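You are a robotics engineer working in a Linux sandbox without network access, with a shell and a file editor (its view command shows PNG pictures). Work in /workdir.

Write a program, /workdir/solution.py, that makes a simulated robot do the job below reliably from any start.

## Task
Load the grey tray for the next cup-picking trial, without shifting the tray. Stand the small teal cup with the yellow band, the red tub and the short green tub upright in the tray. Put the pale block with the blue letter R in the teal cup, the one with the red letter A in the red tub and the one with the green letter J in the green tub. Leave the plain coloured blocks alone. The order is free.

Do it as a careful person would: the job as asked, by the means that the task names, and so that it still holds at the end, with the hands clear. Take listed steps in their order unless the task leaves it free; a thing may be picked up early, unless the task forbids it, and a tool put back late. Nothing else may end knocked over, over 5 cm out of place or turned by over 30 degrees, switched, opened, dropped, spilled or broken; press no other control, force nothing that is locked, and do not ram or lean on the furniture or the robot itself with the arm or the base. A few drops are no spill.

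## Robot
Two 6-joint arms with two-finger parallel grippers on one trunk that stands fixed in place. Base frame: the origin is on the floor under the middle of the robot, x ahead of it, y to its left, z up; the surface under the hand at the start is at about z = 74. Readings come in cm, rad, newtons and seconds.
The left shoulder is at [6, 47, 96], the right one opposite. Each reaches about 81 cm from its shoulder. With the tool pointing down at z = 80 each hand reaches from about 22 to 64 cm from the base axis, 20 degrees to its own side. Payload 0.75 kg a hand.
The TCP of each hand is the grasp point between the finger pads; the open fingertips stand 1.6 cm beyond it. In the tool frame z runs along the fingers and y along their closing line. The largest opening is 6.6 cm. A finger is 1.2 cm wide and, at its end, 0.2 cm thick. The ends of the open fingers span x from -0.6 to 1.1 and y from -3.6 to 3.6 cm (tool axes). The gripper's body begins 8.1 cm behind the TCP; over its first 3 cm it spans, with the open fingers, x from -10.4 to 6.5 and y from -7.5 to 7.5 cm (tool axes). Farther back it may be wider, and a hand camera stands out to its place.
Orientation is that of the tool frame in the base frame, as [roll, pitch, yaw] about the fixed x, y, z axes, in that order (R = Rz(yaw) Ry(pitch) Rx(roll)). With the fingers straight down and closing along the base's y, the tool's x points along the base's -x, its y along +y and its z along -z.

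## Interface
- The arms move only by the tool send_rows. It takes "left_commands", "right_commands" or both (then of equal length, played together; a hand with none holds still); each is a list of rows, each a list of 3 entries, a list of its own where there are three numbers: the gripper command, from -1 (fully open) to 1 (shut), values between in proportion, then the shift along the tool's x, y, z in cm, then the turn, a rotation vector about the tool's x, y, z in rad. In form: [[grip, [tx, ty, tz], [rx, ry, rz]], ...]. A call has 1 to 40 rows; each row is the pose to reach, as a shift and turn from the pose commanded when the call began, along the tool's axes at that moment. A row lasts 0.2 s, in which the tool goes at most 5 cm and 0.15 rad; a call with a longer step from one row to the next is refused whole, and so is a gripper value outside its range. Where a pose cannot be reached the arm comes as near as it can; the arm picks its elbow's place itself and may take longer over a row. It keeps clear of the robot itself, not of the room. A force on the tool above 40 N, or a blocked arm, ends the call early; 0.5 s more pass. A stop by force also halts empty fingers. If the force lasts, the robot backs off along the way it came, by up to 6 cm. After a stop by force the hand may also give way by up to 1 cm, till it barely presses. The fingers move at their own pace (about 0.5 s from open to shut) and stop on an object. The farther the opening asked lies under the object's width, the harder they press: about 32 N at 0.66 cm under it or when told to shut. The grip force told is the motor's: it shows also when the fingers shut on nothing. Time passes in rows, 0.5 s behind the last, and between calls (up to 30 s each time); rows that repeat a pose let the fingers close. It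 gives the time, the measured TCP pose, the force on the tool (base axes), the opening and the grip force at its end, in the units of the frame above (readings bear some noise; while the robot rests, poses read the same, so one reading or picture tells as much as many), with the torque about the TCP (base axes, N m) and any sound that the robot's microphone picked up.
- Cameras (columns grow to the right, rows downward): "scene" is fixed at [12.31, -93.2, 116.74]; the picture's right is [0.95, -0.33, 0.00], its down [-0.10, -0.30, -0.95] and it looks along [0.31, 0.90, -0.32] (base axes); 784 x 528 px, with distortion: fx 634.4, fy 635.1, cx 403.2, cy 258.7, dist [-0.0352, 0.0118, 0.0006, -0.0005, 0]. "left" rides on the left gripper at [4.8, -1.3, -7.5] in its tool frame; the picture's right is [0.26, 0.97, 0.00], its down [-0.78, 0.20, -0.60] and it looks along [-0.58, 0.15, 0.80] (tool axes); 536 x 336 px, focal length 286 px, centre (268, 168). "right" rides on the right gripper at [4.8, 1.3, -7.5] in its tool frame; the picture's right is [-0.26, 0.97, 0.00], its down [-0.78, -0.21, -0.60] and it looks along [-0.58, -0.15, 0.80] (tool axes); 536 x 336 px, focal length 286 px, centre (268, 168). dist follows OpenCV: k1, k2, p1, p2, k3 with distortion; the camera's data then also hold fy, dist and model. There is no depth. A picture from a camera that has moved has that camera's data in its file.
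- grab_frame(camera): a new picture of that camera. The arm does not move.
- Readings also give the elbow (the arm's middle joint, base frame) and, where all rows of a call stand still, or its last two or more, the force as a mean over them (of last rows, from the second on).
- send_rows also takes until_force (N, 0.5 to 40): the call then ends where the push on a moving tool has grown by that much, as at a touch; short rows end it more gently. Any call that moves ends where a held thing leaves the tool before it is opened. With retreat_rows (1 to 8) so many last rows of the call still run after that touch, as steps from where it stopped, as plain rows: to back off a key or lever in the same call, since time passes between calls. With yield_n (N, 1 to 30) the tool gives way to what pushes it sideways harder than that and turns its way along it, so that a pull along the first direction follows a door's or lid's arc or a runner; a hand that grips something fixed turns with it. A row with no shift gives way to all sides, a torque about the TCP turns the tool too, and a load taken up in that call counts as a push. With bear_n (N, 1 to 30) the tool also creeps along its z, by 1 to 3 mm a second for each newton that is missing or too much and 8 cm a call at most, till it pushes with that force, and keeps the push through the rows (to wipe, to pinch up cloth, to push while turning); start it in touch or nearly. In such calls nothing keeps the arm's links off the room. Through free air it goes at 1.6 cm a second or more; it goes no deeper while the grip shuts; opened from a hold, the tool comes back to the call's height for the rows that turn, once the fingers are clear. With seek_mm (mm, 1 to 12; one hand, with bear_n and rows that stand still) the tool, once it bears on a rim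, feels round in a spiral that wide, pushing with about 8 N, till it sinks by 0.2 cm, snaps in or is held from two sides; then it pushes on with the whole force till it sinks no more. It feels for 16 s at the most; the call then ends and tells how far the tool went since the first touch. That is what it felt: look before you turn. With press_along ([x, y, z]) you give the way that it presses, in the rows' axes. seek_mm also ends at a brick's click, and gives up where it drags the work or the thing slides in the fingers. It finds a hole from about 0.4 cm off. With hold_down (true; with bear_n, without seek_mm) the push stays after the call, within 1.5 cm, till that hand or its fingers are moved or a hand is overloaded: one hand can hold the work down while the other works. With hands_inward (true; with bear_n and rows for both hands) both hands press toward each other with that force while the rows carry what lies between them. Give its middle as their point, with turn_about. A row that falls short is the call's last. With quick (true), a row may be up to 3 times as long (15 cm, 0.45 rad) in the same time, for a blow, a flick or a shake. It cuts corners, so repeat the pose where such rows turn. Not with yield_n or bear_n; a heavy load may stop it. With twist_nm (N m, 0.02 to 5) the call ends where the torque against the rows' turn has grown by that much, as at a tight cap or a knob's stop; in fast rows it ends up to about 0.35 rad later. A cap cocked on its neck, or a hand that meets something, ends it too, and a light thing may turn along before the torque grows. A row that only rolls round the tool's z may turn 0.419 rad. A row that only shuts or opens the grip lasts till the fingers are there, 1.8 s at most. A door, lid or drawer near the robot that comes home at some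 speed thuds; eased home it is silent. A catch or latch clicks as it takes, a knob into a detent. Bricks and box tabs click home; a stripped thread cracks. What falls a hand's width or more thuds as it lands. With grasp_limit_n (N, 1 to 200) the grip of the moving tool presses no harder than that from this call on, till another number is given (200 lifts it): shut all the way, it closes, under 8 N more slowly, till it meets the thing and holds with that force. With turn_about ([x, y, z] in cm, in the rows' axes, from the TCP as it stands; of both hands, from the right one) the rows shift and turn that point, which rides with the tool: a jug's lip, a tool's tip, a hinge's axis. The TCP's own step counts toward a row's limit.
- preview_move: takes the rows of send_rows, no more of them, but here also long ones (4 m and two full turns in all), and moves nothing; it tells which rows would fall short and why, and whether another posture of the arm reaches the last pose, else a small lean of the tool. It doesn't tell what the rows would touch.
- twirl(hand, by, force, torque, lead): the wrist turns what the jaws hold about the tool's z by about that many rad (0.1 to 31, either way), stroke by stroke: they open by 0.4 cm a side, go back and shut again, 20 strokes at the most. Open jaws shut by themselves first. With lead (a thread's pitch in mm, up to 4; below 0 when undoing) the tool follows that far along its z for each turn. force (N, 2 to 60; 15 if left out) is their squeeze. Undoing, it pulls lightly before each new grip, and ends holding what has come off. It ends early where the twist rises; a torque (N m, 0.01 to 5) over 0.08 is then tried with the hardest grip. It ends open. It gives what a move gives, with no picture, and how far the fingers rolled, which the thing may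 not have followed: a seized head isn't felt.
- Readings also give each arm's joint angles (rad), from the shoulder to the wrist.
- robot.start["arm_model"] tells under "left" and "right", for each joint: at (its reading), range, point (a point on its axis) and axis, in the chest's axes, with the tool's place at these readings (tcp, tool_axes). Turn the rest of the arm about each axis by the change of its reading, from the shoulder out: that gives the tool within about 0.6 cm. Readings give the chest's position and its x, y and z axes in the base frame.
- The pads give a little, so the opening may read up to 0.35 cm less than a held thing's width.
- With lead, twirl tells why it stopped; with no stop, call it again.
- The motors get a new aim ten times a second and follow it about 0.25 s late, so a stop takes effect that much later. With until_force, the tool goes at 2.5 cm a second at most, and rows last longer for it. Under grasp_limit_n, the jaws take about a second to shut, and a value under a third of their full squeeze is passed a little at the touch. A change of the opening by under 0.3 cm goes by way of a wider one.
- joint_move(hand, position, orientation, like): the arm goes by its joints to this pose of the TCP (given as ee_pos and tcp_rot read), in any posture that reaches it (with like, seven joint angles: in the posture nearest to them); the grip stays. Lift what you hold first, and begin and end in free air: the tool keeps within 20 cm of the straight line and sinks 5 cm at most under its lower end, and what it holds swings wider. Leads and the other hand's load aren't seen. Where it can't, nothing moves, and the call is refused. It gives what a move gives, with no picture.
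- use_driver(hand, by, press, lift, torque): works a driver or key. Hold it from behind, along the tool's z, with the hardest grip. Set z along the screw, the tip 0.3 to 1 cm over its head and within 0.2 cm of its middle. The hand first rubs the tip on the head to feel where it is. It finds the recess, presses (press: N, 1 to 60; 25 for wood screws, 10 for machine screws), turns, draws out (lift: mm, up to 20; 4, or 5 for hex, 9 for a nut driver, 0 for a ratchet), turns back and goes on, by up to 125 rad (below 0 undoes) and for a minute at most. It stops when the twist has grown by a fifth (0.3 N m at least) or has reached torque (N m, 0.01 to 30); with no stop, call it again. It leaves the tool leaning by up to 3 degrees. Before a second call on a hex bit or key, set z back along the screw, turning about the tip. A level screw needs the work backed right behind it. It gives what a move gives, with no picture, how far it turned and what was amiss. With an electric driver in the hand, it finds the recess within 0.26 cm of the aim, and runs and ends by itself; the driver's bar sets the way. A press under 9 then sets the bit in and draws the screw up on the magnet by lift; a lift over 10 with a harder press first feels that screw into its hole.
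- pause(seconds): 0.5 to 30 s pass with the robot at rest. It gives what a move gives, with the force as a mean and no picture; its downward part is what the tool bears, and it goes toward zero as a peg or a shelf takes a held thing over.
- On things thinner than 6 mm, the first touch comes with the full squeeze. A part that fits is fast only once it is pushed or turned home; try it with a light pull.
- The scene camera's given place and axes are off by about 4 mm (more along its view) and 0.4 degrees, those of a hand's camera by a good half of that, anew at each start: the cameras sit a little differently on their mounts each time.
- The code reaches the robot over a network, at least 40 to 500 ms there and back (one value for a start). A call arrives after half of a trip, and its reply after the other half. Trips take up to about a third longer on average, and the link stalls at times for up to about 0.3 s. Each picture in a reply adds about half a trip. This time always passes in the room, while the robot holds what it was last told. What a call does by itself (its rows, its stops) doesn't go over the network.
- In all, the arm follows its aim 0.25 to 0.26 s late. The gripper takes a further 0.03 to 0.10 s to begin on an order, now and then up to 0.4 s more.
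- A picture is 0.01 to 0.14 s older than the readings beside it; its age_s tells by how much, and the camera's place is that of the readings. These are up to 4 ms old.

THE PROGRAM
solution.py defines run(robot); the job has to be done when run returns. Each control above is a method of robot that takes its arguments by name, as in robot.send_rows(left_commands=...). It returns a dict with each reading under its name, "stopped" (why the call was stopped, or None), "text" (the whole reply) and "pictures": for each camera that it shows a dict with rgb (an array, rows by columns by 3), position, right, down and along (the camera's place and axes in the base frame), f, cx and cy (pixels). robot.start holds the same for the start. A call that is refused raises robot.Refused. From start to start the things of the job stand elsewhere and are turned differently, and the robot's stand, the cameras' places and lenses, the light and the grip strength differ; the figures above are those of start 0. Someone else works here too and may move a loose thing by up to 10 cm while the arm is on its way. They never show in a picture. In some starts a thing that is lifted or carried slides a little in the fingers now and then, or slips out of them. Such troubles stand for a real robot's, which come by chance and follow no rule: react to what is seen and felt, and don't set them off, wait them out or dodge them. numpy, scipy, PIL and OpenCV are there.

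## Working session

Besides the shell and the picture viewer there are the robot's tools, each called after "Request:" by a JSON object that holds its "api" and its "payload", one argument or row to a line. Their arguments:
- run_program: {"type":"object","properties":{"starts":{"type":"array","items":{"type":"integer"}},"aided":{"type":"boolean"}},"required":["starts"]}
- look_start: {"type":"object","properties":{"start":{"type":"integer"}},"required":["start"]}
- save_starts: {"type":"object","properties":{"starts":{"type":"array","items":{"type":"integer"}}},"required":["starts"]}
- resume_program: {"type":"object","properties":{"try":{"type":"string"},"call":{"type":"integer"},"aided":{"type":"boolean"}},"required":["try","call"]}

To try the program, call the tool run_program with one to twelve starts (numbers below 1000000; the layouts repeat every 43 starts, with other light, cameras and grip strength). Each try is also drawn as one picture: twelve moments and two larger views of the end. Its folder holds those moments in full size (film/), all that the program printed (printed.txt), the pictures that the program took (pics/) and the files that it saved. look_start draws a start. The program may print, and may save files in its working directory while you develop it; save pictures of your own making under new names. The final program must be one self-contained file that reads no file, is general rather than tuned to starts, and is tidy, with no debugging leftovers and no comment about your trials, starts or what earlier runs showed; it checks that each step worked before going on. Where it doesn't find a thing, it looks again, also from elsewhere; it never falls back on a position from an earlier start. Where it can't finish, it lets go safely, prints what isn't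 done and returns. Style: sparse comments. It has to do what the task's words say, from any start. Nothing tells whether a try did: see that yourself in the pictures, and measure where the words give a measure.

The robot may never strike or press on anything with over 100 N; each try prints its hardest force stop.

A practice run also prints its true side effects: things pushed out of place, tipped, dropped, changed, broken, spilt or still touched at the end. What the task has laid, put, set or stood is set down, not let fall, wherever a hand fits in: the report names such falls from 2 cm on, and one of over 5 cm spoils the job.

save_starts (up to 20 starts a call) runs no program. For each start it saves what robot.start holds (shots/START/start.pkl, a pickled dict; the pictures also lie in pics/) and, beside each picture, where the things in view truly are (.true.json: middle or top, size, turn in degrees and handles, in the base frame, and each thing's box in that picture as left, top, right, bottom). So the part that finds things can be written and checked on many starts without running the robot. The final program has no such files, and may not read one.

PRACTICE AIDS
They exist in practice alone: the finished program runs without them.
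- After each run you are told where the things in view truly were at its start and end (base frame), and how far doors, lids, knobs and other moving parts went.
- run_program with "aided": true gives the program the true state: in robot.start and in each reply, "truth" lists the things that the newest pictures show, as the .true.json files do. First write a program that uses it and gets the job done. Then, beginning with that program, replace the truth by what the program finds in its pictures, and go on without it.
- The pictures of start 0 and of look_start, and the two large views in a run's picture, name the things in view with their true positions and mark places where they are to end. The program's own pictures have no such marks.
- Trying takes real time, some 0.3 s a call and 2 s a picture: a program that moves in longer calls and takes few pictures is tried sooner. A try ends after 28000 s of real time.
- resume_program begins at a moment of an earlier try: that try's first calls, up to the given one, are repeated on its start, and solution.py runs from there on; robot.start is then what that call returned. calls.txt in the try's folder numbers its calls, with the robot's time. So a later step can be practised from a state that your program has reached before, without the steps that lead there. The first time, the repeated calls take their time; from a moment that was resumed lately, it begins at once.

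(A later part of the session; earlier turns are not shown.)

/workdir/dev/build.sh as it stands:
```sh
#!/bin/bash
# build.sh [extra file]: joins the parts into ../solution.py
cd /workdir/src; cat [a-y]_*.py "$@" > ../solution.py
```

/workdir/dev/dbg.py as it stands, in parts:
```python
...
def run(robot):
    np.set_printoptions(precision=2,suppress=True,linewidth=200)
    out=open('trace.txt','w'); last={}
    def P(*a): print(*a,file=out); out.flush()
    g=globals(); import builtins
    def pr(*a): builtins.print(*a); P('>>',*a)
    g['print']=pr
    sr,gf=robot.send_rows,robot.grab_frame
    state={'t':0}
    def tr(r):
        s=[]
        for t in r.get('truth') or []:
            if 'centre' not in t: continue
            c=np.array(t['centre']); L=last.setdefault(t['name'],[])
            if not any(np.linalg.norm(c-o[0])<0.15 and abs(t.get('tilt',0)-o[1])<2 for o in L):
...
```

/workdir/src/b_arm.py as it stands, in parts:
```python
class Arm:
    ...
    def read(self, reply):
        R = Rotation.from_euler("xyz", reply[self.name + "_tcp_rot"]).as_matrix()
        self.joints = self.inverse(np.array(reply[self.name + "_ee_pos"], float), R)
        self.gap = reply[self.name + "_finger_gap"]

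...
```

```bash
cd /workdir; cat src/d_things.py src/e_table.py
```

```text
PAINT = {
    "red": lambda u, w: ramp(u - 0.8 * w, 0.05, 0.15),
    "green": lambda u, w: ramp(0.6 * w - u, 0.05, 0.12) * ramp(w, 0.05, 0.1) * ramp(u, 0.035, 0.01),
    "teal": lambda u, w: ramp(-u - 0.8 * np.abs(w), -0.02, 0.05) * ramp(-u, 0.02, 0.06),
    "grey": lambda u, w: ramp(np.hypot(u, w + 0.01), 0.065, 0.035),
    "cream": lambda u, w: ramp(w, 0.1, 0.075) * ramp(w, 0.015, 0.035) * ramp(np.abs(u - 0.5 * w), 0.06, 0.03),
    "wood": lambda u, w: ramp(w, 0.04, 0.07) * ramp(w, 0.24, 0.2) * ramp(np.abs(u - 0.6 * w), 0.075, 0.05),
}
HEADINGS = np.arange(20) * np.pi / 10
INK = {"red": lambda u, w: u - 0.6 * np.abs(w), "green": lambda u, w: 0.6 * w - u, "blue": lambda u, w: 0.05 - w - 0.2 * u}


class Thing:
    """A thing of the job. Its place is the middle of its top face: x, y, z and turn."""

    def __init__(self, name, colour, height):
        self.name, self.colour, self.height = name, colour, height
        self.place = None

    def fit(self, views, p, R, rough=False):
        """How well the views show the thing in each pose, from 0 to 1."""
        def body(points):
            return p[:, None] + points @ np.swapaxes(R, -1, -2)

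        sums = sum(np.array([[(sign * weight).mean(-1), weight.mean(-1)]
                             for sign, weight in self.signs(view, body, rough)]) for view in views)
        return np.prod(sums[:, 0] / (sums[:, 1] + self.DOUBT), axis=0)

    def fit_upright(self, views, places, rough=False):
        parts = np.array_split(places, len(places) // 2000 + 1)
        return np.concatenate([self.fit(views, part[:, :3], rot(2, part[:, 3]), rough) for part in parts])

    def search(self, views, floor, around=None, radius=0.0):
        """The best upright place in the views, on the whole table or around a spot, and its fit."""
        low, high = (WORK_AREA[0], WORK_AREA[1]) if around is None else (around[:2] - radius, around[:2] + radius)
        places = grid(*(np.arange(a, b + 0.01, self.STEP) for a, b in zip(low, high)), [0], self.ROUGH_TURNS)
        places[:, 2] = floor(places) + self.height
        hints, found = self.fit_upright(views, places, rough=True), []
        while len(found) < self.GUESSES and hints.max() > 0.02:
            best = places[hints.argmax()]
            hints[np.linalg.norm(places[:, :2] - best[:2], axis=1) < 2] = 0
            found.append(self.refine(views, best))
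        return max(found, key=lambda pair: pair[1], default=(None, 0.0))

    def refine(self, views, place):
        for step, count, turns in self.STAGES:
            shifts = step * np.arange(-count, count + 1)
            places = place + grid(shifts, shifts, [0], turns)
            fits = self.fit_upright(views, places)
            place = places[fits.argmax()]
        return place, fits.max()

    def body(self, points, place=None):
        place = self.place if place is None else place
        return place[:3] + points @ rot(2, place[3]).T


class Cup(Thing):
    SURE, DOUBT, STEP, GUESSES, ROUGH_TURNS = 0.3, 0.03, 0.8, 3, [0]
    STAGES = (0.13, 8, [0]), (0.035, 4, [0])
    RADIUS, OPENING, GAPS = 3.3, 3.0, (0.08, 1.5)
    LEANS, LEAN_COST, SIDES = (0, 0.2, 0.35, 0.5, 0.65), 2.0, (3.2, -3.2)

    def __init__(self, name, colour, height, block):
        super().__init__(name, colour, height)
        self.block, self.bite = block, min(2.1, height - 4.25)

    def posts(self):
        return np.array([[*self.place[:3], self.RADIUS]])

    def corners(self):
        return np.r_[ring(self.RADIUS, 0, 12), ring(self.RADIUS, -self.height, 12)]

    def headings(self, place):
        return HEADINGS

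    def shows_block(self, view):
        """Whether a block lies in the cup; None where the view does not reach down to it."""
        top = self.body(np.concatenate([ring(r, 3.9 - self.height, int(r * 14)) for r in (0.4, 0.9, 1.4, 1.9)]))
        mouth = top + (view.eye - top) * (self.place[2] - top[:, 2:]) / (view.eye[2] - top[:, 2:])
        u, w, _, weight = view.colours(mouth[None])
        weight = weight * (np.linalg.norm(mouth - self.place[:3], axis=1) < 2.8)
        if (weight > 0.3).mean() < 0.45:
            return None
        return (np.maximum(PAINT["cream"](u, w), PAINT["wood"](u, w)) * weight).sum() > 0.08 * weight.sum()

    def signs(self, view, body, rough):
        """Paint inside and outside the lip, grey further in, and the white ridge of the rim."""
        count = 12 if rough else 32
        middle, lip = body(np.zeros((1, 3))), body(ring(1, 0, count))
        sight = view.eye - middle
        facing = (((lip - middle) * sight).sum(-1) - self.RADIUS) / np.linalg.norm(sight, axis=-1)
        near, far = np.maximum(facing, 0), np.maximum(-facing, 0)
        band, wall, inside = (view.colours(body(ring(r, z, count))) for r, z in ((3.1, -0.55), (3.3, -0.6), (3.1, -1.7)))
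        paint = PAINT[self.colour]
        yield np.c_[paint(*band[:2]), paint(*wall[:2])], 4 * np.c_[band[3] * far, wall[3] * near / 2]
        yield PAINT["grey"](*inside[:2]), 4 * inside[3] * far
        if not rough:
            inner, rim, outer = (view.colours(body(ring(r, 0, count))) for r in (2.98, 3.23, 3.48))
            yield ramp(rim[2] - (inner[2] + outer[2] + np.maximum(inner[2], outer[2])) / 3, -0.1, 0.4), rim[3]


class Block(Thing):
    SURE, DOUBT, STEP, GUESSES, ROUGH_TURNS = 0.24, 0.07, 0.5, 5, [0]
    STAGES = (0.18, 5, np.arange(9) * np.pi / 18), (0.07, 2, np.arange(-2, 3) * 0.05), (0.025, 2, np.arange(-2, 3) * 0.015)
    RADIUS, OPENING, GAPS = 2.4, 5.0, (2.9, 3.7)
    LEANS, LEAN_COST, SIDES = (0, 0.15, -0.15, 0.3, -0.3), 20.0, (0,)

    def __init__(self, name, colour):
        super().__init__(name, colour, 3.4)
        self.bite, self.inside = 1.2, False

    def posts(self):
        return np.c_[self.body(grid([-0.9, 0.9], [-0.9, 0.9], [0])), [0.9] * 4]

    def corners(self):
        return grid([-1.7, 1.7], [-1.7, 1.7], [0, -self.height])

    def headings(self, place):
        return place[3] + np.arange(4) * np.pi / 2

    def signs(self, view, body, rough):
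        """A frame of ink round a pale field with a mark in the same ink."""
        ink = INK[self.colour]
        u, w, _, weight = view.colours(body(np.r_[ring(0.3, 0, 4), ring(0.65, 0, 7)]))
        yield np.minimum(3 * ramp(ink(u, w), 0.015, 0.08).mean(-1, keepdims=True), 1), weight
        u, w, white, weight = view.colours(body(ring(1.05, 0, 12) if rough else outline(1.08, 1.08, 0, 5, 0.9)))
        yield ramp(w, 0.115, 0.08) * ramp(np.hypot(u - 0.02, w - 0.05), 0.14, 0.07), weight
        if rough:
            yield ramp(white - view.colours(body(ring(1.7, 0, 12)))[2], 0, 0.25), weight
        else:
            line, beyond = (view.colours(body(outline(half, half, 0, 5, 1 / half))) for half in (1.37, 1.68))
            yield ramp(ink(*line[:2]) - np.maximum(ink(u, w), ink(*beyond[:2])), -0.01, 0.07) ** 0.7, line[3]
            yield np.tanh(np.maximum(white - line[2], 0) * 3), line[3]


class Tray(Thing):
    HALF = np.array([15.0, 12.0])
    SURE, DOUBT, STEP, GUESSES, ROUGH_TURNS = 0.45, 0.06, 2.5, 2, np.arange(12) * np.pi / 12
    STAGES = (0.6, 3, np.arange(-3, 4) * 0.05), (0.2, 3, np.arange(-3, 4) * 0.015)

    def posts(self):
        rim = self.body(outline(*(self.HALF - 0.6), 0, 25))
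        return np.c_[rim, np.full(len(rim), 0.7)]

    def slots(self):
        return self.body(grid(np.linspace(-8.5, 8.5, 5), [-5.5, 0, 5.5], [0]))[:, :2]

    def contains(self, places, margin=0.0):
        inside = (places[..., :2] - self.place[:2]) @ rot(2, self.place[3])[:2, :2]
        return (np.abs(inside) < self.HALF - margin).all(-1)

    def signs(self, view, body, rough):
        """Grey just inside the rim and wood just outside."""
        count = 5 if rough else 12
        for margin in (2.0,) if rough else (1.3, 0.35):
            inner, outer = (body(outline(*(self.HALF + m), 0, count, 0.8)) for m in (-margin, margin))
            facing = ((outer - inner) * (view.eye - outer)).sum(-1) > 0
            outer[..., 2] -= self.height * facing
            inner, outer = view.colours(inner), view.colours(outer)
            yield PAINT["grey"](*inner[:2]) * PAINT["wood"](*outer[:2]), np.minimum(inner[3], outer[3])


class Table:
    """What is known of the things on the table."""

    def __init__(self):
        self.tray = Tray("grey tray", "grey", 3.5)
        self.cups = [Cup("red tub", "red", 8.1, Block("block A", "red")),
                     Cup("teal cup", "teal", 8.1, Block("block R", "blue")),
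                     Cup("green tub", "green", 5.6, Block("block J", "green"))]
        self.clutter, self.bare = np.zeros((0, 4)), np.zeros((0, 2))

    def things(self):
        """The cups and blocks that stand by themselves."""
        return self.cups + [cup.block for cup in self.cups if not cup.block.inside]

    def floor(self, places):
        return TABLE + 0.3 * self.tray.contains(places)

    def posts(self, *ignored):
        """All obstacles as upright cylinders: x, y, top, radius."""
        known = [thing for thing in [self.tray] + self.things() if thing.place is not None and thing not in ignored]
        return np.concatenate([self.clutter] + [thing.posts() for thing in known])

    def in_tray(self, cup):
        return cup.place is not None and self.tray.contains(cup.place, 4.2)

    def chart(self, views):
        """Find everything anew in a round of views."""
        place, fit = self.tray.search(views, lambda places: TABLE)
        if fit < self.tray.SURE:
            raise Trouble("the tray was not found")
        self.tray.place = place
        for thing in self.things():
            place, fit = thing.search(views, self.floor)
            thing.place = place if fit > 0.6 * thing.SURE else None
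        self.carve(views)

    def carve(self, views):
        """Whatever hides the wood in every view, and is no thing of the job, counts as clutter."""
        xs, ys = (np.arange(*span) for span in WORK_AREA.T)
        levels = TABLE + np.array([0, 1.5, 3, 4.5, 6.5, 8.5, 11])
        wood, seen = np.zeros((2, len(levels), len(xs), len(ys)), bool)
        for view, (k, z) in product(views, enumerate(levels)):
            u, w, white, weight = view.colours(plane(xs, ys, z))
            seen[k] |= weight > 0.15
            wood[k] |= (weight > 0.15) & (PAINT["wood"](u, w) > 0.6) & (white > 3.9)
        top = np.zeros(wood[0].shape, np.uint8)
        cv2.fillConvexPoly(top, cv2.convexHull(np.argwhere(ndimage.binary_erosion(wood[0]))[:, ::-1]), 1)
        cells, known = plane(xs, ys, 0)[..., :2], self.tray.contains(plane(xs, ys, 0), -2.0)
        for thing in self.things():
            if thing.place is not None:
                known |= np.linalg.norm(cells - thing.place[:2], axis=-1) < thing.RADIUS + 2
        solid = np.cumprod(seen & ~wood, axis=0).sum(0) * (top & ~known)
        taken = ndimage.binary_opening(solid > 1, np.ones((2, 2)))
        heights = levels[np.minimum(solid[taken], len(levels) - 1)]
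        self.clutter = np.c_[cells[taken], heights, np.full(len(heights), 0.7)]
        self.bare = cells[::2, ::2][ndimage.binary_erosion(top & (seen[0] | known), iterations=5)[::2, ::2]]

    def observe(self, views, wanted=None, held=None):
        """Take in what the views show. Returns whether the wanted thing was seen."""
        found = False
        for thing in self.things():
            if thing is not held:
                place, fit = thing.search(views, self.floor, thing.place, 12)
                if fit > thing.SURE and (thing is wanted or thing.place is None or apart(place, thing.place) > 0.8):
                    thing.place, found = place, found or thing is wanted
                    if isinstance(thing, Cup) and held is None:
                        self.look_into(thing, views)
        return found

    @staticmethod
    def look_into(cup, views):
        answers = [answer for answer in map(cup.shows_block, views) if answer is not None]
        if answers and any(answers) != cup.block.inside:
            cup.block.inside, cup.block.place = any(answers), None

    def tray_moved(self, views):
        fit = self.tray.search(views, lambda places: TABLE, self.tray.place, 12.5)[1]
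        return fit > self.tray.SURE and self.tray.fit_upright(views, self.tray.place[None])[0] < 0.4 * fit


def apart(first, second):
    return np.linalg.norm(first[..., :2] - second[..., :2], axis=-1)


def clearance(points, posts):
    """The least distance of each set of points from the posts and from the robot's platform."""
    least = np.maximum(points[..., 0] - PLATFORM[0], points[..., 2] - PLATFORM[1]).min(-1)
    for k, group in enumerate(points):
        near = posts[cdist(posts[:, :2], group[::4, :2]).min(1) < 8]
        if len(near):
            aside = cdist(group[:, :2], near[:, :2]) - near[:, 3]
            least[k] = min(least[k], np.maximum(aside, group[:, 2:] - near[:, 2]).min())
    return least
```

```bash
cd /workdir; cat src/f_plan.py src/g_job.py
```

```text
def hand_points(opening):
    """Points on the outside of the fingers, the gripper's body and its camera, in the tool's axes."""
    points = [grid([-10.4, -5, 0, 6.5], [-7.5, -2.5, 2.5, 7.5], [-8.1]), grid([3.5, 6.5], [-3, 0, 3], [-6])]
    for rise in (0, 1, 2, 3.5, 5.4, 7.5):
        x, y = min(0.6 + 0.39 * rise, 2.7), opening / 2 + min(0.3 + 0.45 * rise, 2.9)
        points.append(grid([-x, 0, x], [-y, y], [1.6 - rise]))
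    return np.concatenate(points)


def tool_poses(places, headings, lean, offset):
    """Poses that put the point at this offset in the tool's axes on the places."""
    places, headings, lean = np.broadcast_arrays(places[..., :3], np.asarray(headings)[..., None], np.asarray(lean)[..., None])
    poses = np.concatenate([places, headings[..., :1], lean[..., :1], 0 * lean[..., :1]], -1)
    poses[..., :3] -= frame(poses)[1] @ offset
    return poses


def in_base(poses, points):
    p, R = frame(poses)
    return p[..., None, :] + points @ np.swapaxes(R, -1, -2)


def vantage(arm, place, heading, lean, offset):
    """The reachable pose nearest to this heading and lean that has the place at that offset in the tool's axes."""
    turns, leans = grid(np.arange(-9, 10) * 0.3, np.arange(-2, 5) * 0.15).T
    poses = tool_poses(place, heading + turns, np.minimum(lean + leans, 0.7), offset)
    poses[:, 2] = np.maximum(poses[:, 2], LOOK_Z)
    cost = arm.strain(poses) + np.abs(turns) + 3 * np.abs(leans)
    return poses[cost.argmin()] if np.isfinite(cost.min()) else None


class Hold:
    """A way for one arm to take a thing: a block across its faces, a cup by its wall."""

    def __init__(self, arm, thing, lean, side):
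        self.arm, self.thing, self.lean = arm, thing, lean
        self.up = frame([0, 0, 0, 0, lean, 0])[1][2]
        self.offset = np.array([0.3, side, 1.6 - thing.bite / 2 / np.cos(lean)]) + self.up * thing.bite / 2
        self.pick = self.put = self.goal = self.cup = None

    def poses(self, places, headings):
        return tool_poses(places, headings, self.lean, self.offset)

    def strain(self, places, headings=HEADINGS):
        """For each place and heading, the cost of reaching it and of lifting from it."""
        poses = self.poses(places[:, None], headings)
        return (self.arm.strain(poses) + self.arm.strain(poses + 6 * UP) + self.thing.LEAN_COST * self.lean ** 2) / 2

    def best(self, places, headings, posts):
        """The cost, place and heading where the hand has most ease and room."""
        cost = self.strain(places, headings).ravel()
        order = np.argsort(cost)[:60]
        k, turn = np.divmod(order, len(headings))
        room = clearance(in_base(self.poses(places[k], headings[turn]), hand_points(self.thing.OPENING)), posts)
        cost = cost[order] + 2 * ramp(room, 1.6, 0.3) + 8 * np.maximum(0.3 - room, 0)
        return cost.min(), places[k[cost.argmin()]], headings[turn[cost.argmin()]]


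class Planner:
    def __init__(self, arms, table):
        self.arms, self.table = arms, table

    def holds(self, thing):
        return [Hold(arm, thing, lean, side) for arm, lean, side in product(self.arms, thing.LEANS, thing.SIDES)]

    def spots(self, thing, xy):
        """Those of these spots where the thing can stand with room around it."""
        places = np.c_[xy, self.table.floor(xy) + thing.height, np.zeros(len(xy))]
        posts = self.table.posts(thing)
        return places[(cdist(xy, posts[:, :2]) - posts[:, 3]).min(1) > thing.RADIUS + 1.3]

    def move(self, thing, goals, cup=None):
        """The cost and hold of the best way to bring the thing to one of the goals."""
        best = np.inf, None
        posts = self.table.posts(thing, cup)
        for hold in self.holds(thing) if len(goals) else ():
            first, _, hold.pick = hold.best(thing.place[None], thing.headings(thing.place), posts)
            if first < best[0]:
                second, hold.goal, hold.put = hold.best(goals, HEADINGS, posts)
                hold.cup = cup
                if first + second < best[0]:
                    best = first + second, hold
        return best

    def effort(self, thing, starts, goals):
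        """The strain of moving the thing from each start to each goal, obstacles aside."""
        return np.min([hold.strain(starts).min(1)[:, None] + hold.strain(goals).min(1) for hold in self.holds(thing)], 0)

    def relay(self, thing, onward):
        """Move the thing to a bare spot from where it is easy to go on."""
        spots = self.spots(thing, self.table.bare[~self.table.tray.contains(self.table.bare)])
        spots = spots[(spots[:, 0] > 26) & (apart(spots, thing.place) > 4)]
        if not len(spots):
            return np.inf, None
        cost = self.effort(thing, thing.place[None], spots)[0] + onward(spots) + 0.02 * apart(spots, thing.place)
        first, hold = self.move(thing, spots[np.argsort(cost)[:3]])
        return first + cost.min() + 3, hold

    def next_move(self, cup):
        """The block goes in while the cup is within easy reach; then the cup goes to the tray."""
        block = cup.block
        if block.inside:
            slots = self.spots(cup, self.table.tray.slots())
            plans = [self.move(cup, slots)]
            if plans[0][0] > EASY and len(slots):
                plans.append(self.relay(cup, lambda spots: self.effort(cup, spots, slots).min(1)))
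        else:
            mouth = cup.place[None] - [0, 0, DIP - block.bite, 0]
            plans = [self.move(block, mouth, cup)]
            if plans[0][0] > EASY:
                plans.append(self.relay(block, lambda spots: self.effort(block, spots, mouth)[:, 0]))
                plans.append(self.relay(cup, lambda spots: np.minimum(
                    self.effort(block, block.place[None], spots)[0], self.effort(block, spots, spots[:1] * 0 + SHARED)[:, 0] + 5)))
        return min(plans, key=lambda plan: plan[0])


SURVEY = {
    "left": [(25, 5, 104, -0.3, -0.2, -0.2), (29, 21, 105, -0.3, -0.4, 0), (36, 26, 96, 0.4, -0.2, 0.2),
             (39, 12, 101, -0.5, -0.2, -0.2), (45, 13, 94, -0.6, 0.1, 0), (39, 6, 99, -2.4, -0.3, 0.2),
             (35, 26, 101, -1.8, -0.3, 0.1)],
    "right": [(30, -42, 105, 0.1, -0.4, 0.1), (47, -35, 101, -0.3, -0.3, 0), (37, -29, 95, -0.5, -0.2, 0),
              (31, -17, 105, 0.3, -0.4, 0.2), (51, -28, 96, 0.8, 0, -0.1), (45, -18, 101, 2.4, -0.3, -0.1),
              (25, -46, 103, 1.5, -0.3, 0)],
}
CLOSE, WIDE, AHEAD = np.array([-3.0, 0, 8.5]), np.array([-9.0, 0, 20]), np.array([-11.0, 0, 9])


class Job:
    def __init__(self, robot):
        self.arms = [Arm(robot, "left"), Arm(robot, "right")]
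        self.table = Table()
        self.planner = Planner(self.arms, self.table)
        self.hold = None
        self.charted = False

    def park(self, arm):
        home = np.array([28, 44 * arm.side, 104, 0, 0, 0], float)
        if np.linalg.norm((arm.pose - home)[:3]) > 3:
            arm.travel(home)

    def use(self, arm):
        self.park(self.arms[arm is self.arms[0]])

    def tour(self, arm, jitter=0.0):
        """Views of one arm's side of the table."""
        self.use(arm)
        arm.opening = MAX_GAP
        for pose in SURVEY[arm.name]:
            arm.travel(pose + jitter * np.array([0, arm.side, -1, 0.15, 0.02, 0]))
            yield View(arm)

    def survey(self, jitter):
        views = [view for arm in self.arms for view in self.tour(arm, jitter)]
        if not all(arm.errors.any() for arm in self.arms):
            calibrate(self.arms, views)
        self.table.chart(views)
        self.charted = True

    def view(self, arm):
        """A view with what the hand holds masked out."""
        view = View(arm)
        if self.hold:
            pose = arm.pose
            view.hide(self.hold.thing.body(self.hold.thing.corners(), np.r_[in_base(pose, self.hold.offset[None])[0], pose[3]]))
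        return view

    def look(self, arm, wanted):
        views = [self.view(arm)]
        if self.table.tray_moved(views):
            self.charted = False
            raise Trouble("the tray has been moved")
        return self.table.observe(views, wanted, self.hold and self.hold.thing)

    def look_from(self, arm, thing, heading, lean, offset):
        pose = vantage(arm, thing.place, heading, lean, offset)
        if pose is None:
            return False
        self.use(arm)
        arm.travel(pose)
        return self.look(arm, thing)

    def nearer_first(self, place):
        return sorted(self.arms, key=lambda arm: apart(place, arm.shoulder))

    def find_again(self, thing):
        """Look for a thing from above its last place, from several sides."""
        arm = self.nearer_first(thing.place)[0]
        arm.opening = MAX_GAP
        for turn in (0, 1.0, -1.0):
            if self.look_from(arm, thing, arm.bearing(thing.place) + turn, -0.15, WIDE):
                return True
        thing.place = None
        return False

    def pick(self, hold):
        arm, thing, planned = hold.arm, hold.thing, hold.thing.place
        arm.opening = MAX_GAP
        seen = self.look_from(arm, thing, hold.pick, hold.lean, CLOSE)
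        for rise, speed in ((thing.bite + 1.5, 2.5), (0, 1.0)):
            if not seen:
                self.find_again(thing)
            if not seen or apart(thing.place, planned) > 1.2:
                raise Trouble(f"the {thing.name} is not where it was")
            headings = thing.headings(thing.place)
            pose = hold.poses(thing.place, headings[np.abs(wrap(headings - hold.pick)).argmin()])
            arm.opening = thing.OPENING
            arm.move(pose + rise * UP, speed=speed, retries=int(rise > 0))
            if rise:
                seen = self.look(arm, thing)
        if arm.settle(pose, 0.2) > 0.6:
            raise Trouble(f"the hand does not get down to the {thing.name}")
        arm.grip(0, 2)
        if not thing.GAPS[0] < arm.gap < thing.GAPS[1]:
            raise Trouble(f"the fingers missed the {thing.name}")
        p, R = frame(arm.pose)
        hold.offset[::2] = ((thing.place[:3] - p) @ R)[::2]
        self.hold = hold

    def carry(self, goal, heading, hover):
        """Take the held thing to above the goal, as low as what stands on the way allows."""
        hold, posts = self.hold, self.table.posts(self.hold.thing)
        arm, thing, pose = hold.arm, hold.thing, hold.arm.pose
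        start = in_base(pose, hold.offset[None])[0]
        way = goal[:2] - start[:2]
        t = np.linspace(0, 1, int(np.linalg.norm(way)) + 4)
        headings = pose[3] + t * (arm.unwound(hold.poses(goal, heading))[3] - pose[3])
        routes = []
        for bow in (0, 4, -4, 8, -8):
            xy = start[:2] + t[:, None] * way + bow * np.sin(np.pi * t)[:, None] * [-way[1], way[0]] / (np.linalg.norm(way) + 1)
            xy[1:-1, 0] = np.maximum(xy[1:-1, 0], PLATFORM[0] + 5.5)
            over = cdist(xy, posts[:, :2]) - posts[:, 3] < thing.RADIUS + 1.5
            z = np.maximum((over * posts[:, 2]).max(1), TABLE + 3.5) + thing.height + 1.5
            hand = in_base(hold.poses(np.c_[xy, z], headings), hand_points(arm.gap))
            z += np.maximum(1.2 - clearance(hand, posts), 0) * 2.5
            z[-1] = max(z[-1], goal[2] + hover)
            z = (z - 0.8 * cdist(xy, xy)).max(1)
            poses = hold.poses(np.c_[xy, z], headings)
            routes.append((z.mean() + 0.15 * abs(bow) + np.minimum(arm.strain(poses), 30).mean(), poses))
        poses = min(routes, key=lambda route: route[0])[1]
        arm.move(poses[0], speed=1.5, retries=1)
        self.check_hold()
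        arm.settle(poses[0], 0.6, 1)
        arm.move(*poses[1:], speed=2.5, retries=2)
        self.check_hold()

    def check_hold(self):
        if self.hold.arm.gap < self.hold.thing.GAPS[0]:
            raise Trouble(f"the {self.hold.thing.name} slipped out")

    def let_go(self, place):
        hold, self.hold = self.hold, None
        arm = hold.arm
        hold.thing.place = np.r_[place[:3], arm.pose[3]]
        arm.grip(min(arm.gap + (0.6 if hold.cup else 1.6), MAX_GAP), 3)
        arm.move(arm.pose + (hold.thing.bite + 2.5) * UP, speed=1.2, retries=1)
        arm.opening = MAX_GAP

    def set_down(self, goal, heading):
        hold = self.hold
        pose = hold.poses(goal, heading)
        hold.arm.move(pose + 1.5 * UP, speed=1.5)
        hold.arm.move(pose - 0.1 * UP, speed=0.5)
        hold.arm.settle(pose - 0.1 * UP, 0.25, 2)
        self.let_go(goal)

    def shift(self, hold):
        """Stand the held thing on its goal."""
        self.carry(hold.goal, hold.put, 3.0)
        self.look(hold.arm, None)
        self.set_down(hold.goal, hold.put)
        if not self.look_from(hold.arm, hold.thing, hold.put, max(hold.lean - 0.15, 0), CLOSE):
            self.find_again(hold.thing)

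    def drop_in(self, hold):
        """Lower the held block into its cup as far as the fingers fit, and let go."""
        arm, block, cup = hold.arm, hold.thing, hold.cup
        mouth = cup.place - [0, 0, DIP - block.bite, 0]
        self.carry(mouth, hold.put, block.height + 2)
        for rise in (block.height + 2, 0):
            place, fit = cup.refine([self.view(arm)], cup.place)
            print("   cup check", rise, place - cup.place, fit, arm.gap)
            if fit < 0.15:
                raise Trouble(f"the {cup.name} is not where it was")
            cup.place = place
            if rise:
                pose = hold.poses(place - [0, 0, DIP - block.bite, 0], hold.put)
                arm.settle(pose + rise * UP)
                arm.move(pose, speed=0.8)
                if arm.settle(pose, 0.2, 2) > 0.6:
                    raise Trouble(f"the {block.name} does not go in")
        self.check_hold()
        self.let_go(cup.place)
        block.inside = True
        if not self.look_from(arm, cup, hold.put, hold.lean, CLOSE + [1.5, 0, 0]):
            self.find_again(cup)

    def recover(self):
        """After trouble: put back what is still held, raise the hand, and see where the thing is."""
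        hold = self.hold
        if hold and hold.arm.gap >= hold.thing.GAPS[0]:
            self.carry(hold.thing.place, hold.pick, 3.0)
            self.set_down(hold.thing.place, hold.pick)
        elif hold:
            hold.thing.place = np.r_[in_base(hold.arm.pose, hold.offset[None])[0, :2], hold.thing.place[2:]]
        self.hold = None
        for arm in self.arms:
            if arm.pose[2] < LOOK_Z - 1:
                arm.grip(max(arm.opening, 2.0))
                arm.move(arm.pose + (LOOK_Z - arm.pose[2]) * UP, speed=1.5, retries=1)
        if hold:
            self.find_again(hold.thing)
            if hold.cup and hold.cup.place is not None:
                self.find_again(hold.cup)

    def unfinished(self):
        return [cup for cup in self.table.cups if not (self.table.in_tray(cup) and cup.block.inside)]

    def step(self):
        plans = []
        for cup in self.unfinished():
            if cup.place is not None and (cup.block.inside or cup.block.place is not None):
                plans.append(self.planner.next_move(cup))
                if plans[-1][0] < EASY:
                    break
        cost, hold = min(plans, key=lambda plan: plan[0], default=(np.inf, None))
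        if not np.isfinite(cost):
            self.charted = False
            raise Trouble("nothing that is left to do is in sight and in reach")
        print("plan", hold.thing.name, hold.arm.name, round(cost, 2), hold.lean, hold.offset[1], hold.goal, hold.pick, hold.put)
        self.pick(hold)
        if hold.cup:
            self.drop_in(hold)
        else:
            self.shift(hold)

    def inspect(self):
        """A last look at each cup."""
        for cup in self.table.cups:
            self.find_again(cup)

    def work(self):
        surveys = 0
        for _ in range(30):
            try:
                self.recover()
                if not self.charted:
                    if surveys == 4:
                        break
                    surveys += 1
                    self.survey(surveys - 1)
                if self.unfinished():
                    self.step()
                else:
                    self.inspect()
                    if not self.unfinished():
                        break
            except Trouble as trouble:
                print("Trying again:", trouble)
        for arm in self.arms:
            self.park(arm)


def run(robot):
    job = Job(robot)
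    job.work()
    print([cup.name for cup in job.unfinished()])
```

```bash
cd /workdir; python - <<'E'
s=open('dev/dbg.py').read()
s=s.replace("""    def P(*a): print(*a,file=out); out.flush()
    g=globals(); import builtins
""","""    g=globals(); import builtins
    def P(*a): builtins.print(*a,file=out); out.flush()
""")
s=s.replace("def pr(*a): builtins.print(*a); P('>>',*a)","""def pr(*a):
        if not str(a[0]).startswith(('plan','  ')): builtins.print(*a)
        P('>>',*a)""")
open('dev/dbg.py','w').write(s)
E
cd dev; ./build.sh ../dev/dbg.py; cd ..; python -c "import solution"
```

```text
(no output)
```

Request:
{"api": "run_program", "payload": {
  "starts": [0],
  "aided": true
}}

```text
start 0: the program ran to its end; ended at 397 s after 214 calls; force stops 0; side effects: tomato tub is still touched; picture: runs/010_start0/film.png
truly, at the start (base frame, cm): green bean tub middle [36.1, -44.3, 76.8], turned 100.0 degrees; grey tray top [47.0, -16.0, 74.3], turned -90.0 degrees; letter block middle [24.5, -20.1, 75.7], turned 170.0 degrees; small cup middle [49.0, -37.1, 78.0], turned 24.0 degrees; letter block middle [31.6, -17.1, 75.7], turned 102.0 degrees; red tomato tub middle [41.3, 6.4, 78.0], turned -179.0 degrees; letter block middle [25.9, 10.2, 75.7], turned 136.0 degrees; grey tray middle [47.0, -16.0, 75.7], turned -90.0 degrees; yellow wooden block middle [58.0, 9.0, 76.0], turned -76.0 degrees; blue wooden block middle [53.0, 20.0, 76.0], turned -93.0 degrees; green wooden block middle [47.0, 30.0, 76.0], turned -59.0 degrees
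truly, at the end (base frame, cm): green bean tub middle [52.4, -20.1, 77.2], turned 117.0 degrees; grey tray top [47.0, -16.0, 74.3], turned -90.0 degrees; letter block middle [52.4, -19.9, 76.6], turned 19.0 degrees; small cup middle [41.3, -11.7, 78.4], turned 60.0 degrees; red tomato tub middle [25.6, 44.6, 98.8], turned -122.0 degrees; letter block middle [26.3, 44.6, 97.0], turned -175.0 degrees; yellow corn tub middle [48.0, 42.0, 76.8], turned -60.0 degrees; green wooden block middle [47.0, 30.0, 76.0], turned -59.0 degrees; sponge middle [47.0, 63.0, 75.6]; grey tray middle [47.0, -16.0, 75.7], turned -90.0 degrees
truly, parts that move: microphone mute button slides from 0 (shut) to 2 (open) mm: -0 at the start, -0 to -0 on the way, -0 at the end
Trying again: nothing that is left to do is in sight and in reach
Trying again: nothing that is left to do is in sight and in reach
Trying again: nothing that is left to do is in sight and in reach
Trying again: nothing that is left to do is in sight and in reach
['red tub']
```

```bash
cd /workdir; cut -c1-220 runs/010_start0/trace.txt | sed -n 30,200p
```

```text
       picture 13 
>> plan block A left 0.02 0 0.0 [42.17  5.57 81.8   0.  ] 5.480520681182421 5.340707511102648
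  78.2 r n16 [ 28.41 -43.98 104.24] gap 6.61 F[-0.6 -0.1 -5.2]  
  81.7 l n15 [24.93 14.14 86.48] gap 6.61 F[ 1.2 -1.4  6.2]  
       picture 14 
       saw block A [26.94  9.79 77.4   0.78] [0.67] 
  83.9 l n 6 [26.9  11.86 80.61] gap 5.0 F[-8.  11.1  4.5]  
       picture 15 
       saw block A [26.89  9.85 77.4   0.76] [0.78] 
  86.1 l n 6 [27.15 11.84 77.92] gap 5.0 F[-2.2  2.1  4.1]  
       settle [ 0.1  -0.02 -0.06] -> [ 0.1  -0.02 -0.06]
  87.7 l n 2 [27.21 11.79 77.89] gap 3.29 F[ 1.1 -3.4  7.1]  
  89.7 l n 7 [27.24 11.78 82.47] gap 3.29 F[-1.3  0.1 -9.4]  letter bl [26.1, 10.3, 80.3] y136.0 t1
       settle [ 0.05  0.   -0.42] -> [ 0.05  0.   -0.42]
  92.2 l n10 [42.3   7.56 88.23] gap 3.29 F[-18.2  18.   -1.9]  letter bl [41.5, 6.5, 86.0] y128.0 t1
       picture 16 
>>    cup check 5.4 [ 0.   -0.04  0.    0.  ] 0.47574411084820106 3.29
  93.3 l n 2 [42.35  7.56 87.8 ] gap 3.29 F[-10.8  13.9  -0.3]  letter bl [41.5, 6.4, 85.6] y128.0 t1
  94.3 l n 2 [42.18  7.49 87.58] gap 3.29 F[-5.   6.9  2.3]  letter bl [41.3, 6.4, 85.3] y128.0 t1
       settle [0.11 0.07 0.58] -> [-0.02  0.   -0.11]
  96.9 l n10 [42.2   7.51 82.3 ] gap 3.29 F[ 1.4 -2.3  4.6]  letter bl [41.3, 6.4, 80.1] y128.0 t1
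       settle [ 0.    0.02 -0.01] -> [ 0.    0.02 -0.01]
       picture 17 
>>    cup check 0 [-0.03  0.    0.    0.  ] 0.6698288555383463 3.29
  98.6 l n 3 [42.2   7.52 82.23] gap 3.65 F[ 2.9 -4.8  6.3]  letter bl [41.3, 6.4, 76.2] y128.0 t0
 100.6 l n 7 [42.05  7.67 84.7 ] gap 3.65 F[-1.2 -1.6 -9.3]  red tomat [41.2, 6.7, 80.5] y-179.0 t1 | letter bl [41.2, 6.7, 78.7] y128.0 t1
 102.4 l n 6 [40.94  9.1  90.77] gap 4.05 F[ 18.1 -21.    0.8]  red tomat [40.3, 7.8, 86.5] y-179.0 t2 | letter bl [40.3, 7.8, 84.6] y127.0 t2
       picture 18 
       MISSED red tub [42.13  5.54 82.1   0.  ] [0.01] [np.True_]
 104.6 l n 7 [ 35.78  14.53 102.35] gap 4.45 F[ 14.7 -13.2   2.4]  red tomat [35.3, 13.2, 97.8] y-174.0 t2 | letter bl [35.4, 13.2, 96.0] y133.0 t2
       picture 19 
       MISSED red tub [42.13  5.54 82.1   0.  ] [0.01] [np.True_]
 108.0 l n13 [ 33.05   6.59 102.93] gap 4.46 F[-13.2  20.3 -10.3]  red tomat [32.2, 4.9, 98.4] y-116.0 t1 | letter bl [32.2, 5.0, 96.5] y-170.0 t1
       picture 20 
       MISSED red tub [42.13  5.54 82.1   0.  ] [0.02] [np.True_]
 113.3 l n22 [ 43.8   16.33 102.33] gap 4.48 F[-14.7  11.   -5.6]  red tomat [43.6, 15.3, 97.6] y129.0 t1 | letter bl [43.7, 15.2, 95.8] y76.0 t1
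       picture 21 
       MISSED red tub [42.13  5.54 82.1   0.  ] [0.01] [np.True_]
>> plan block R right 0.95 0 0.0 [ 48.76 -38.06  81.8    0.  ] 3.316125578789226 0.0
 118.2 l n20 [ 26.28  44.42 104.17] gap 4.52 F[12.  -3.   2.4]  red tomat [26.2, 44.4, 99.6] y-125.0 t2 | letter bl [26.2, 44.5, 97.7] y-178.0 t2
 124.8 r n30 [ 34.77 -16.65  87.32] gap 6.61 F[2.4 0.9 5.2]  red tomat [26.1, 44.5, 99.5] y-125.0 t2 | letter bl [26.1, 44.6, 97.6] y-178.0 t2
 125.8 r n 2 [ 34.43 -16.69  85.86] gap 6.61 F[2.  2.  6.1]  
       picture 22 
       saw block R [ 31.91 -17.56  77.4    0.16] [0.66] 
 128.0 r n 6 [ 31.03 -16.51  80.39] gap 5.0 F[2.1 2.2 5.8]  
       picture 23 
       saw block R [ 31.98 -17.52  77.4    0.17] [0.77] 
 130.1 r n 6 [ 31.02 -16.3   77.6 ] gap 5.0 F[-5.2 -6.9  5.7]  
 131.3 r n 2 [ 31.21 -16.22  77.74] gap 5.0 F[-0.8 -2.8 -2.5]  
       settle [-0.16 -0.06 -0.17] -> [ 0.03  0.   -0.04]
 132.5 r n 2 [ 31.24 -16.12  77.76] gap 3.28 F[-2.3 -3.6 -1.3]  letter bl [31.6, -16.9, 75.7] y102.0 t0
 134.5 r n 7 [ 31.3  -16.22  82.44] gap 3.28 F[-0.7  0.8 -9.3]  letter bl [31.5, -16.9, 80.4] y102.0 t1
       settle [-0.03 -0.04 -0.33] -> [-0.03 -0.04 -0.33]
 141.1 r n30 [ 48.29 -35.41  87.52] gap 3.28 F[-13.7  -3.8  -0.9]  letter bl [48.1, -35.7, 85.4] y-76.0 t0 | red tomat [26.0, 44.6, 99.4] y-125.0 t2
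 142.5 r n 4 [ 49.35 -36.72  87.69] gap 3.28 F[-13.1  -2.5   0.2]  letter bl [49.2, -36.9, 85.6] y-89.0 t0
       picture 24 
>>    cup check 5.4 [-0.1  -0.03  0.    0.  ] 0.48376737522477453 3.28
 143.6 r n 2 [ 49.21 -36.77  87.42] gap 3.28 F[ 9.5  2.  -1.7]  letter bl [49.0, -37.0, 85.3] y-89.0 t0
 144.6 r n 2 [ 49.18 -36.89  87.45] gap 3.28 F[ 8.7  3.2 -5.4]  letter bl [25.9, 44.6, 97.6] y-178.0 t2
       settle [0.12 0.12 0.11] -> [-0.05 -0.05 -0.13]
 147.1 r n10 [ 49.27 -36.82  82.42] gap 3.28 F[2.9 0.6 5.9]  letter bl [49.1, -37.1, 80.3] y-89.0 t0
 148.1 r n 2 [ 49.18 -36.74  82.14] gap 3.28 F[2.  0.6 5.5]  letter bl [49.0, -37.0, 80.0] y-88.0 t0
       settle [ 0.06 -0.06  0.25] -> [-0.02  0.03 -0.02]
       picture 25 
>>    cup check 0 [ 0.1  -0.03  0.    0.  ] 0.7115555619985322 3.28
 149.4 r n 3 [ 49.17 -36.78  82.1 ] gap 3.89 F[ 0.4 -0.6  5.3]  letter bl [49.0, -37.0, 76.2] y-88.0 t0
 151.4 r n 7 [ 49.29 -36.75  85.52] gap 3.89 F[ 3.  -0.4 -7.8]  
 153.0 r n 5 [ 47.67 -36.96  90.76] gap 6.59 F[14.9  2.6 -3.2]  
       picture 26 
       saw teal cup [ 48.72 -38.04  82.1    0.  ] [0.79] [np.True_]
>> plan teal cup right 0.0 0 3.2 [ 41.85 -12.36  82.4    0.  ] 0.0 0.6283185307179586
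 154.7 r n 4 [ 46.09 -36.99  90.75] gap 6.59 F[15.7  2.8 -1.3]  
       picture 27 
       saw teal cup [ 48.72 -38.04  82.1    0.  ] [0.8] [np.True_]
 156.8 r n 6 [ 49.49 -39.82  85.46] gap 2.99 F[-13.6  -1.    3. ]  
       picture 28 
       saw teal cup [ 48.82 -38.04  82.1    0.  ] [0.79] [np.True_]
 159.1 r n 7 [ 49.54 -39.97  81.5 ] gap 2.99 F[2.  1.2 5.1]  
       settle [-0.   -0.03 -0.08] -> [-0.   -0.03 -0.08]
 160.3 r n 2 [ 49.53 -40.02  81.46] gap 0.31 F[-1.5  0.3  6.5]  
 162.3 r n 7 [ 49.39 -40.21  86.  ] gap 0.31 F[-0.6  0.4 -9.4]  small cup [48.9, -37.3, 82.5] y23.0 t1 | letter bl [48.9, -37.3, 80.7] y-89.0 t1
       settle [-0.16 -0.11 -0.45] -> [-0.16 -0.11 -0.45]
 165.7 r n14 [ 43.58 -13.43  86.82] gap 0.31 F[-13.1 -12.4  -0.2]  small cup [41.6, -11.7, 83.5] y59.0 t1 | letter bl [41.6, -11.7, 81.6] y-53.0 t1 | red tomat [25.8, 44.5, 99.4] y-125.0 t1
       picture 29 
 167.7 r n 6 [ 43.49 -13.03  83.2 ] gap 0.31 F[-0.1 -0.2  4.7]  small cup [41.5, -11.4, 79.9] y59.0 t0 | letter bl [41.5, -11.4, 78.0] y-53.0 t0
 169.7 r n 7 [ 43.43 -13.27  81.78] gap 0.31 F[ 7.2  7.1 14. ]  small cup [41.3, -11.7, 78.5] y60.0 t1 | letter bl [41.3, -11.7, 76.6] y-52.0 t1
       settle [-0.04 -0.02  0.15] -> [-0.04 -0.02  0.15]
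 171.1 r n 3 [ 43.34 -13.37  81.33] gap 1.91 F[1.2 0.9 4.8]  
 173.0 r n 7 [ 43.15 -13.6   85.12] gap 1.91 F[-0.6  0.4 -9. ]  
 174.8 r n 6 [ 39.09 -12.64  90.81] gap 6.59 F[12.5 10.9 -3.4]  
       picture 30 
       saw teal cup [ 41.72 -12.4   82.4    0.  ] [0.82] [np.True_]
>> plan block J right 0.41 0 0.0 [ 35.6  -44.94  79.3    0.  ] 2.93205972839036 0.0
 180.7 r n25 [ 27.17 -19.89  86.27] gap 6.59 F[1.6 1.4 6.6]  letter bl [25.7, 44.6, 97.5] y-178.0 t1
       picture 31 
       saw block J [ 24.74 -20.37  77.4    1.36] [0.68] 
 182.8 r n 6 [ 23.84 -19.21  80.54] gap 4.99 F[2.6 1.3 6.6]  
       picture 32 
       saw block J [ 24.74 -20.34  77.4    1.35] [0.77] 
 184.9 r n 6 [ 23.67 -19.35  77.67] gap 4.99 F[-3.9 -4.9  3.7]  
 185.9 r n 2 [ 23.99 -19.23  77.62] gap 4.99 F[-7.  -9.   3.1]  
 186.9 r n 2 [ 24.03 -19.14  77.73] gap 4.99 F[ 2.4  2.4 -8.8]  
       settle [-0.3  -0.27 -0.12] -> [ 0.07 -0.07 -0.06]
 188.1 r n 2 [ 24.02 -19.09  77.75] gap 3.29 F[ 0.9  0.1 -3.7]  
 190.1 r n 7 [ 24.04 -19.28  82.7 ] gap 3.29 F[ 0.2  0.  -9.4]  letter bl [24.5, -20.2, 80.6] y169.0 t0
       settle [-0.1  -0.14 -0.07] -> [-0.1  -0.14 -0.07]
 196.6 r n30 [ 36.39 -44.19  85.06] gap 3.29 F[-8.2  0.3  1.6]  letter bl [36.1, -44.2, 82.9] y3.0 t0
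       picture 33 
>>    cup check 5.4 [0.01 0.06 0.   0.  ] 0.23274408114638567 3.29
       settle [-0.03 -0.05 -0.04] -> [-0.03 -0.05 -0.04]
 199.3 r n10 [ 36.49 -43.89  79.76] gap 3.29 F[2.1 0.4 5.1]  letter bl [36.1, -44.1, 77.7] y2.0 t0
       settle [0.1  0.11 0.1 ] -> [0.1  0.11 0.1 ]
       picture 34 
>>    cup check 0 [ 0.03 -0.1   0.    0.  ] 0.5217578633046549 3.29
 200.9 r n 3 [ 36.45 -43.89  79.73] gap 3.89 F[-0.7 -0.5  5.1]  letter bl [36.1, -43.8, 76.3] y2.0 t1
 202.8 r n 7 [ 36.5  -43.95  83.38] gap 3.89 F[  0.    0.6 -10.7]  
 204.4 r n 5 [ 34.73 -44.37  88.18] gap 6.59 F[12.9  0.7 -2.9]  
       picture 35 
       saw green tub [ 35.64 -44.86  79.6    0.  ] [0.77] [np.True_]
>> plan green tub right 0.0 0 3.2 [ 52.55 -21.24  79.9    0.  ] 0.0 0.3141592653589793
 206.2 r n 4 [ 33.19 -44.25  88.23] gap 6.59 F[12.1  1.6 -0.9]  
       picture 36 
       saw green tub [ 35.67 -44.89  79.6    0.  ] [0.79] [np.True_]
 208.2 r n 6 [ 36.44 -47.34  82.77] gap 2.99 F[-10.5   1.4   3.6]  
       picture 37 
       saw green tub [ 35.71 -44.89  79.6    0.  ] [0.61] [np.True_]
 210.3 r n 6 [ 36.68 -47.33  79.8 ] gap 2.99 F[ 0.3 -0.4  6. ]  
       settle [ 0.04 -0.04 -0.06] -> [ 0.04 -0.04 -0.06]
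 211.4 r n 2 [ 36.65 -47.33  79.78] gap 0.27 F[-5.5  0.2  3.9]  letter bl [36.1, -44.1, 76.3] y1.0 t1
 213.4 r n 7 [ 36.7  -47.45  84.68] gap 0.25 F[  0.    0.2 -10.5]  green bea [36.3, -44.3, 81.7] y99.0 t1 | letter bl [36.2, -44.1, 81.1] y1.0 t1
       settle [ 0.05  0.01 -0.12] -> [ 0.05  0.01 -0.12]
 217.0 r n15 [ 53.72 -22.66  85.19] gap 0.25 F[-18.2 -10.8  -0.9]  green bea [52.5, -20.3, 82.3] y117.0 t1 | letter bl [52.4, -20.1, 81.7] y19.0 t1
       picture 38 
 219.0 r n 6 [ 53.69 -22.45  81.53] gap 0.25 F[2.8 1.7 4.9]  green bea [52.4, -20.1, 78.6] y117.0 t1 | letter bl [52.3, -19.9, 78.1] y19.0 t1 | red tomat [25.7, 44.5, 99.2] y-124.0 t0
 221.0 r n 7 [ 53.69 -22.45  80.12] gap 0.25 F[-6.1 -3.6  8.4]  green bea [52.4, -20.1, 77.2] y117.0 t1 | letter bl [52.4, -19.9, 76.6] y19.0 t1
       settle [0.   0.07 0.2 ] -> [0.   0.07 0.2 ]
 222.2 r n 3 [ 53.57 -22.51  79.71] gap 1.85 F[-7.2 -3.   3.4]  
 224.2 r n 7 [ 53.49 -22.59  82.6 ] gap 1.85 F[-1.1 -0.5 -8.2]  
 226.0 r n 6 [ 49.66 -20.76  88.54] gap 6.59 F[20.1 11.1 -1.7]  
       picture 39 
       saw green tub [ 52.57 -21.18  79.9    0.  ] [0.83] [np.True_]
>> Trying again: nothing that is left to do is in sight and in reach
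 229.5 r n13 [ 28.6  -43.8  104.08] gap 6.59 F[11.5  3.6  2.5]  
 232.9 l n14 [ 25.26   8.26 102.92] gap 4.99 F[-9.  15.2 -7.6]  red tomat [23.2, 5.7, 98.1] y-131.0 t16 | letter bl [22.8, 5.4, 96.3] y175.0 t16
       picture 40 
 235.2 l n 8 [ 28.18  23.56 104.55] gap 5.0 F[ 12.7 -11.7   1.4]  red tomat [25.5, 22.5, 99.3] y-130.0 t22 | letter bl [24.9, 22.6, 97.6] y175.0 t22
       picture 41 
 237.8 l n10 [34.56 28.77 95.73] gap 5.0 F[-2.6  1.1  3.3]  red tomat [32.8, 28.1, 90.3] y-94.0 t16 | letter bl [32.6, 28.5, 88.4] y-146.0 t16
       picture 42 
 240.9 l n12 [ 38.5   15.11 100.24] gap 5.0 F[-16.3  13.   -7.1]  red tomat [36.7, 13.3, 95.1] y-142.0 t15 | letter bl [36.7, 12.9, 93.2] y163.0 t15
       picture 43 
 243.0 l n 7 [44.18 16.26 92.88] gap 5.02 F[ 1.9 -1.4  5.6]  red tomat [44.0, 14.8, 87.9] y-149.0 t6 | letter bl [44.6, 14.5, 86.2] y157.0 t6
       picture 44 
 247.7 l n20 [38.85  9.47 97.24] gap 5.04 F[ 14.6 -19.8   2.8]  red tomat [39.8, 8.4, 92.8] y106.0 t19 | letter bl [40.1, 8.2, 90.9] y54.0 t19
       picture 45 
 250.2 l n 9 [ 34.11  28.98 100.38] gap 5.04 F[ 11.7 -11.6  -0.3]  red tomat [34.4, 29.2, 95.5] y141.0 t17 | letter bl [34.6, 29.1, 93.6] y88.0 t17
       picture 46 
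 254.7 l n19 [ 26.14  44.47 104.4 ] gap 5.06 F[11.3 -2.7  3.7]  red tomat [25.9, 44.3, 99.3] y-123.0 t0 | letter bl [26.6, 44.3, 97.4] y-177.0 t0
 256.9 r n 8 [ 30.22 -42.84 103.56] gap 6.59 F[-10.3  -2.4  -6.1]  
       picture 47 
 259.4 r n 9 [ 47.11 -34.76  99.81] gap 6.59 F[-17.   -5.4  -6.4]  
       picture 48 
 261.4 r n 7 [ 37.03 -29.11  93.77] gap 6.59 F[14.1  5.8  1.2]  letter bl [26.4, 44.4, 97.4] y-177.0 t0
       picture 49 
 264.3 r n11 [ 30.61 -17.06 103.65] gap 6.59 F[-11.3 -11.5  -5.7]  red tomat [25.8, 44.4, 99.2] y-123.0 t0
       picture 50 
 267.2 r n11 [ 51.03 -27.11  95.11] gap 6.59 F[-2.   0.9  4.7]  
       picture 51 
 271.5 r n18 [ 44.74 -17.52  99.55] gap 6.59 F[14.1 12.4  3. ]  
       picture 52 
 274.8 r n13 [ 25.98 -46.92 102.34] gap 6.59 F[9.1 5.  2.8]  
```

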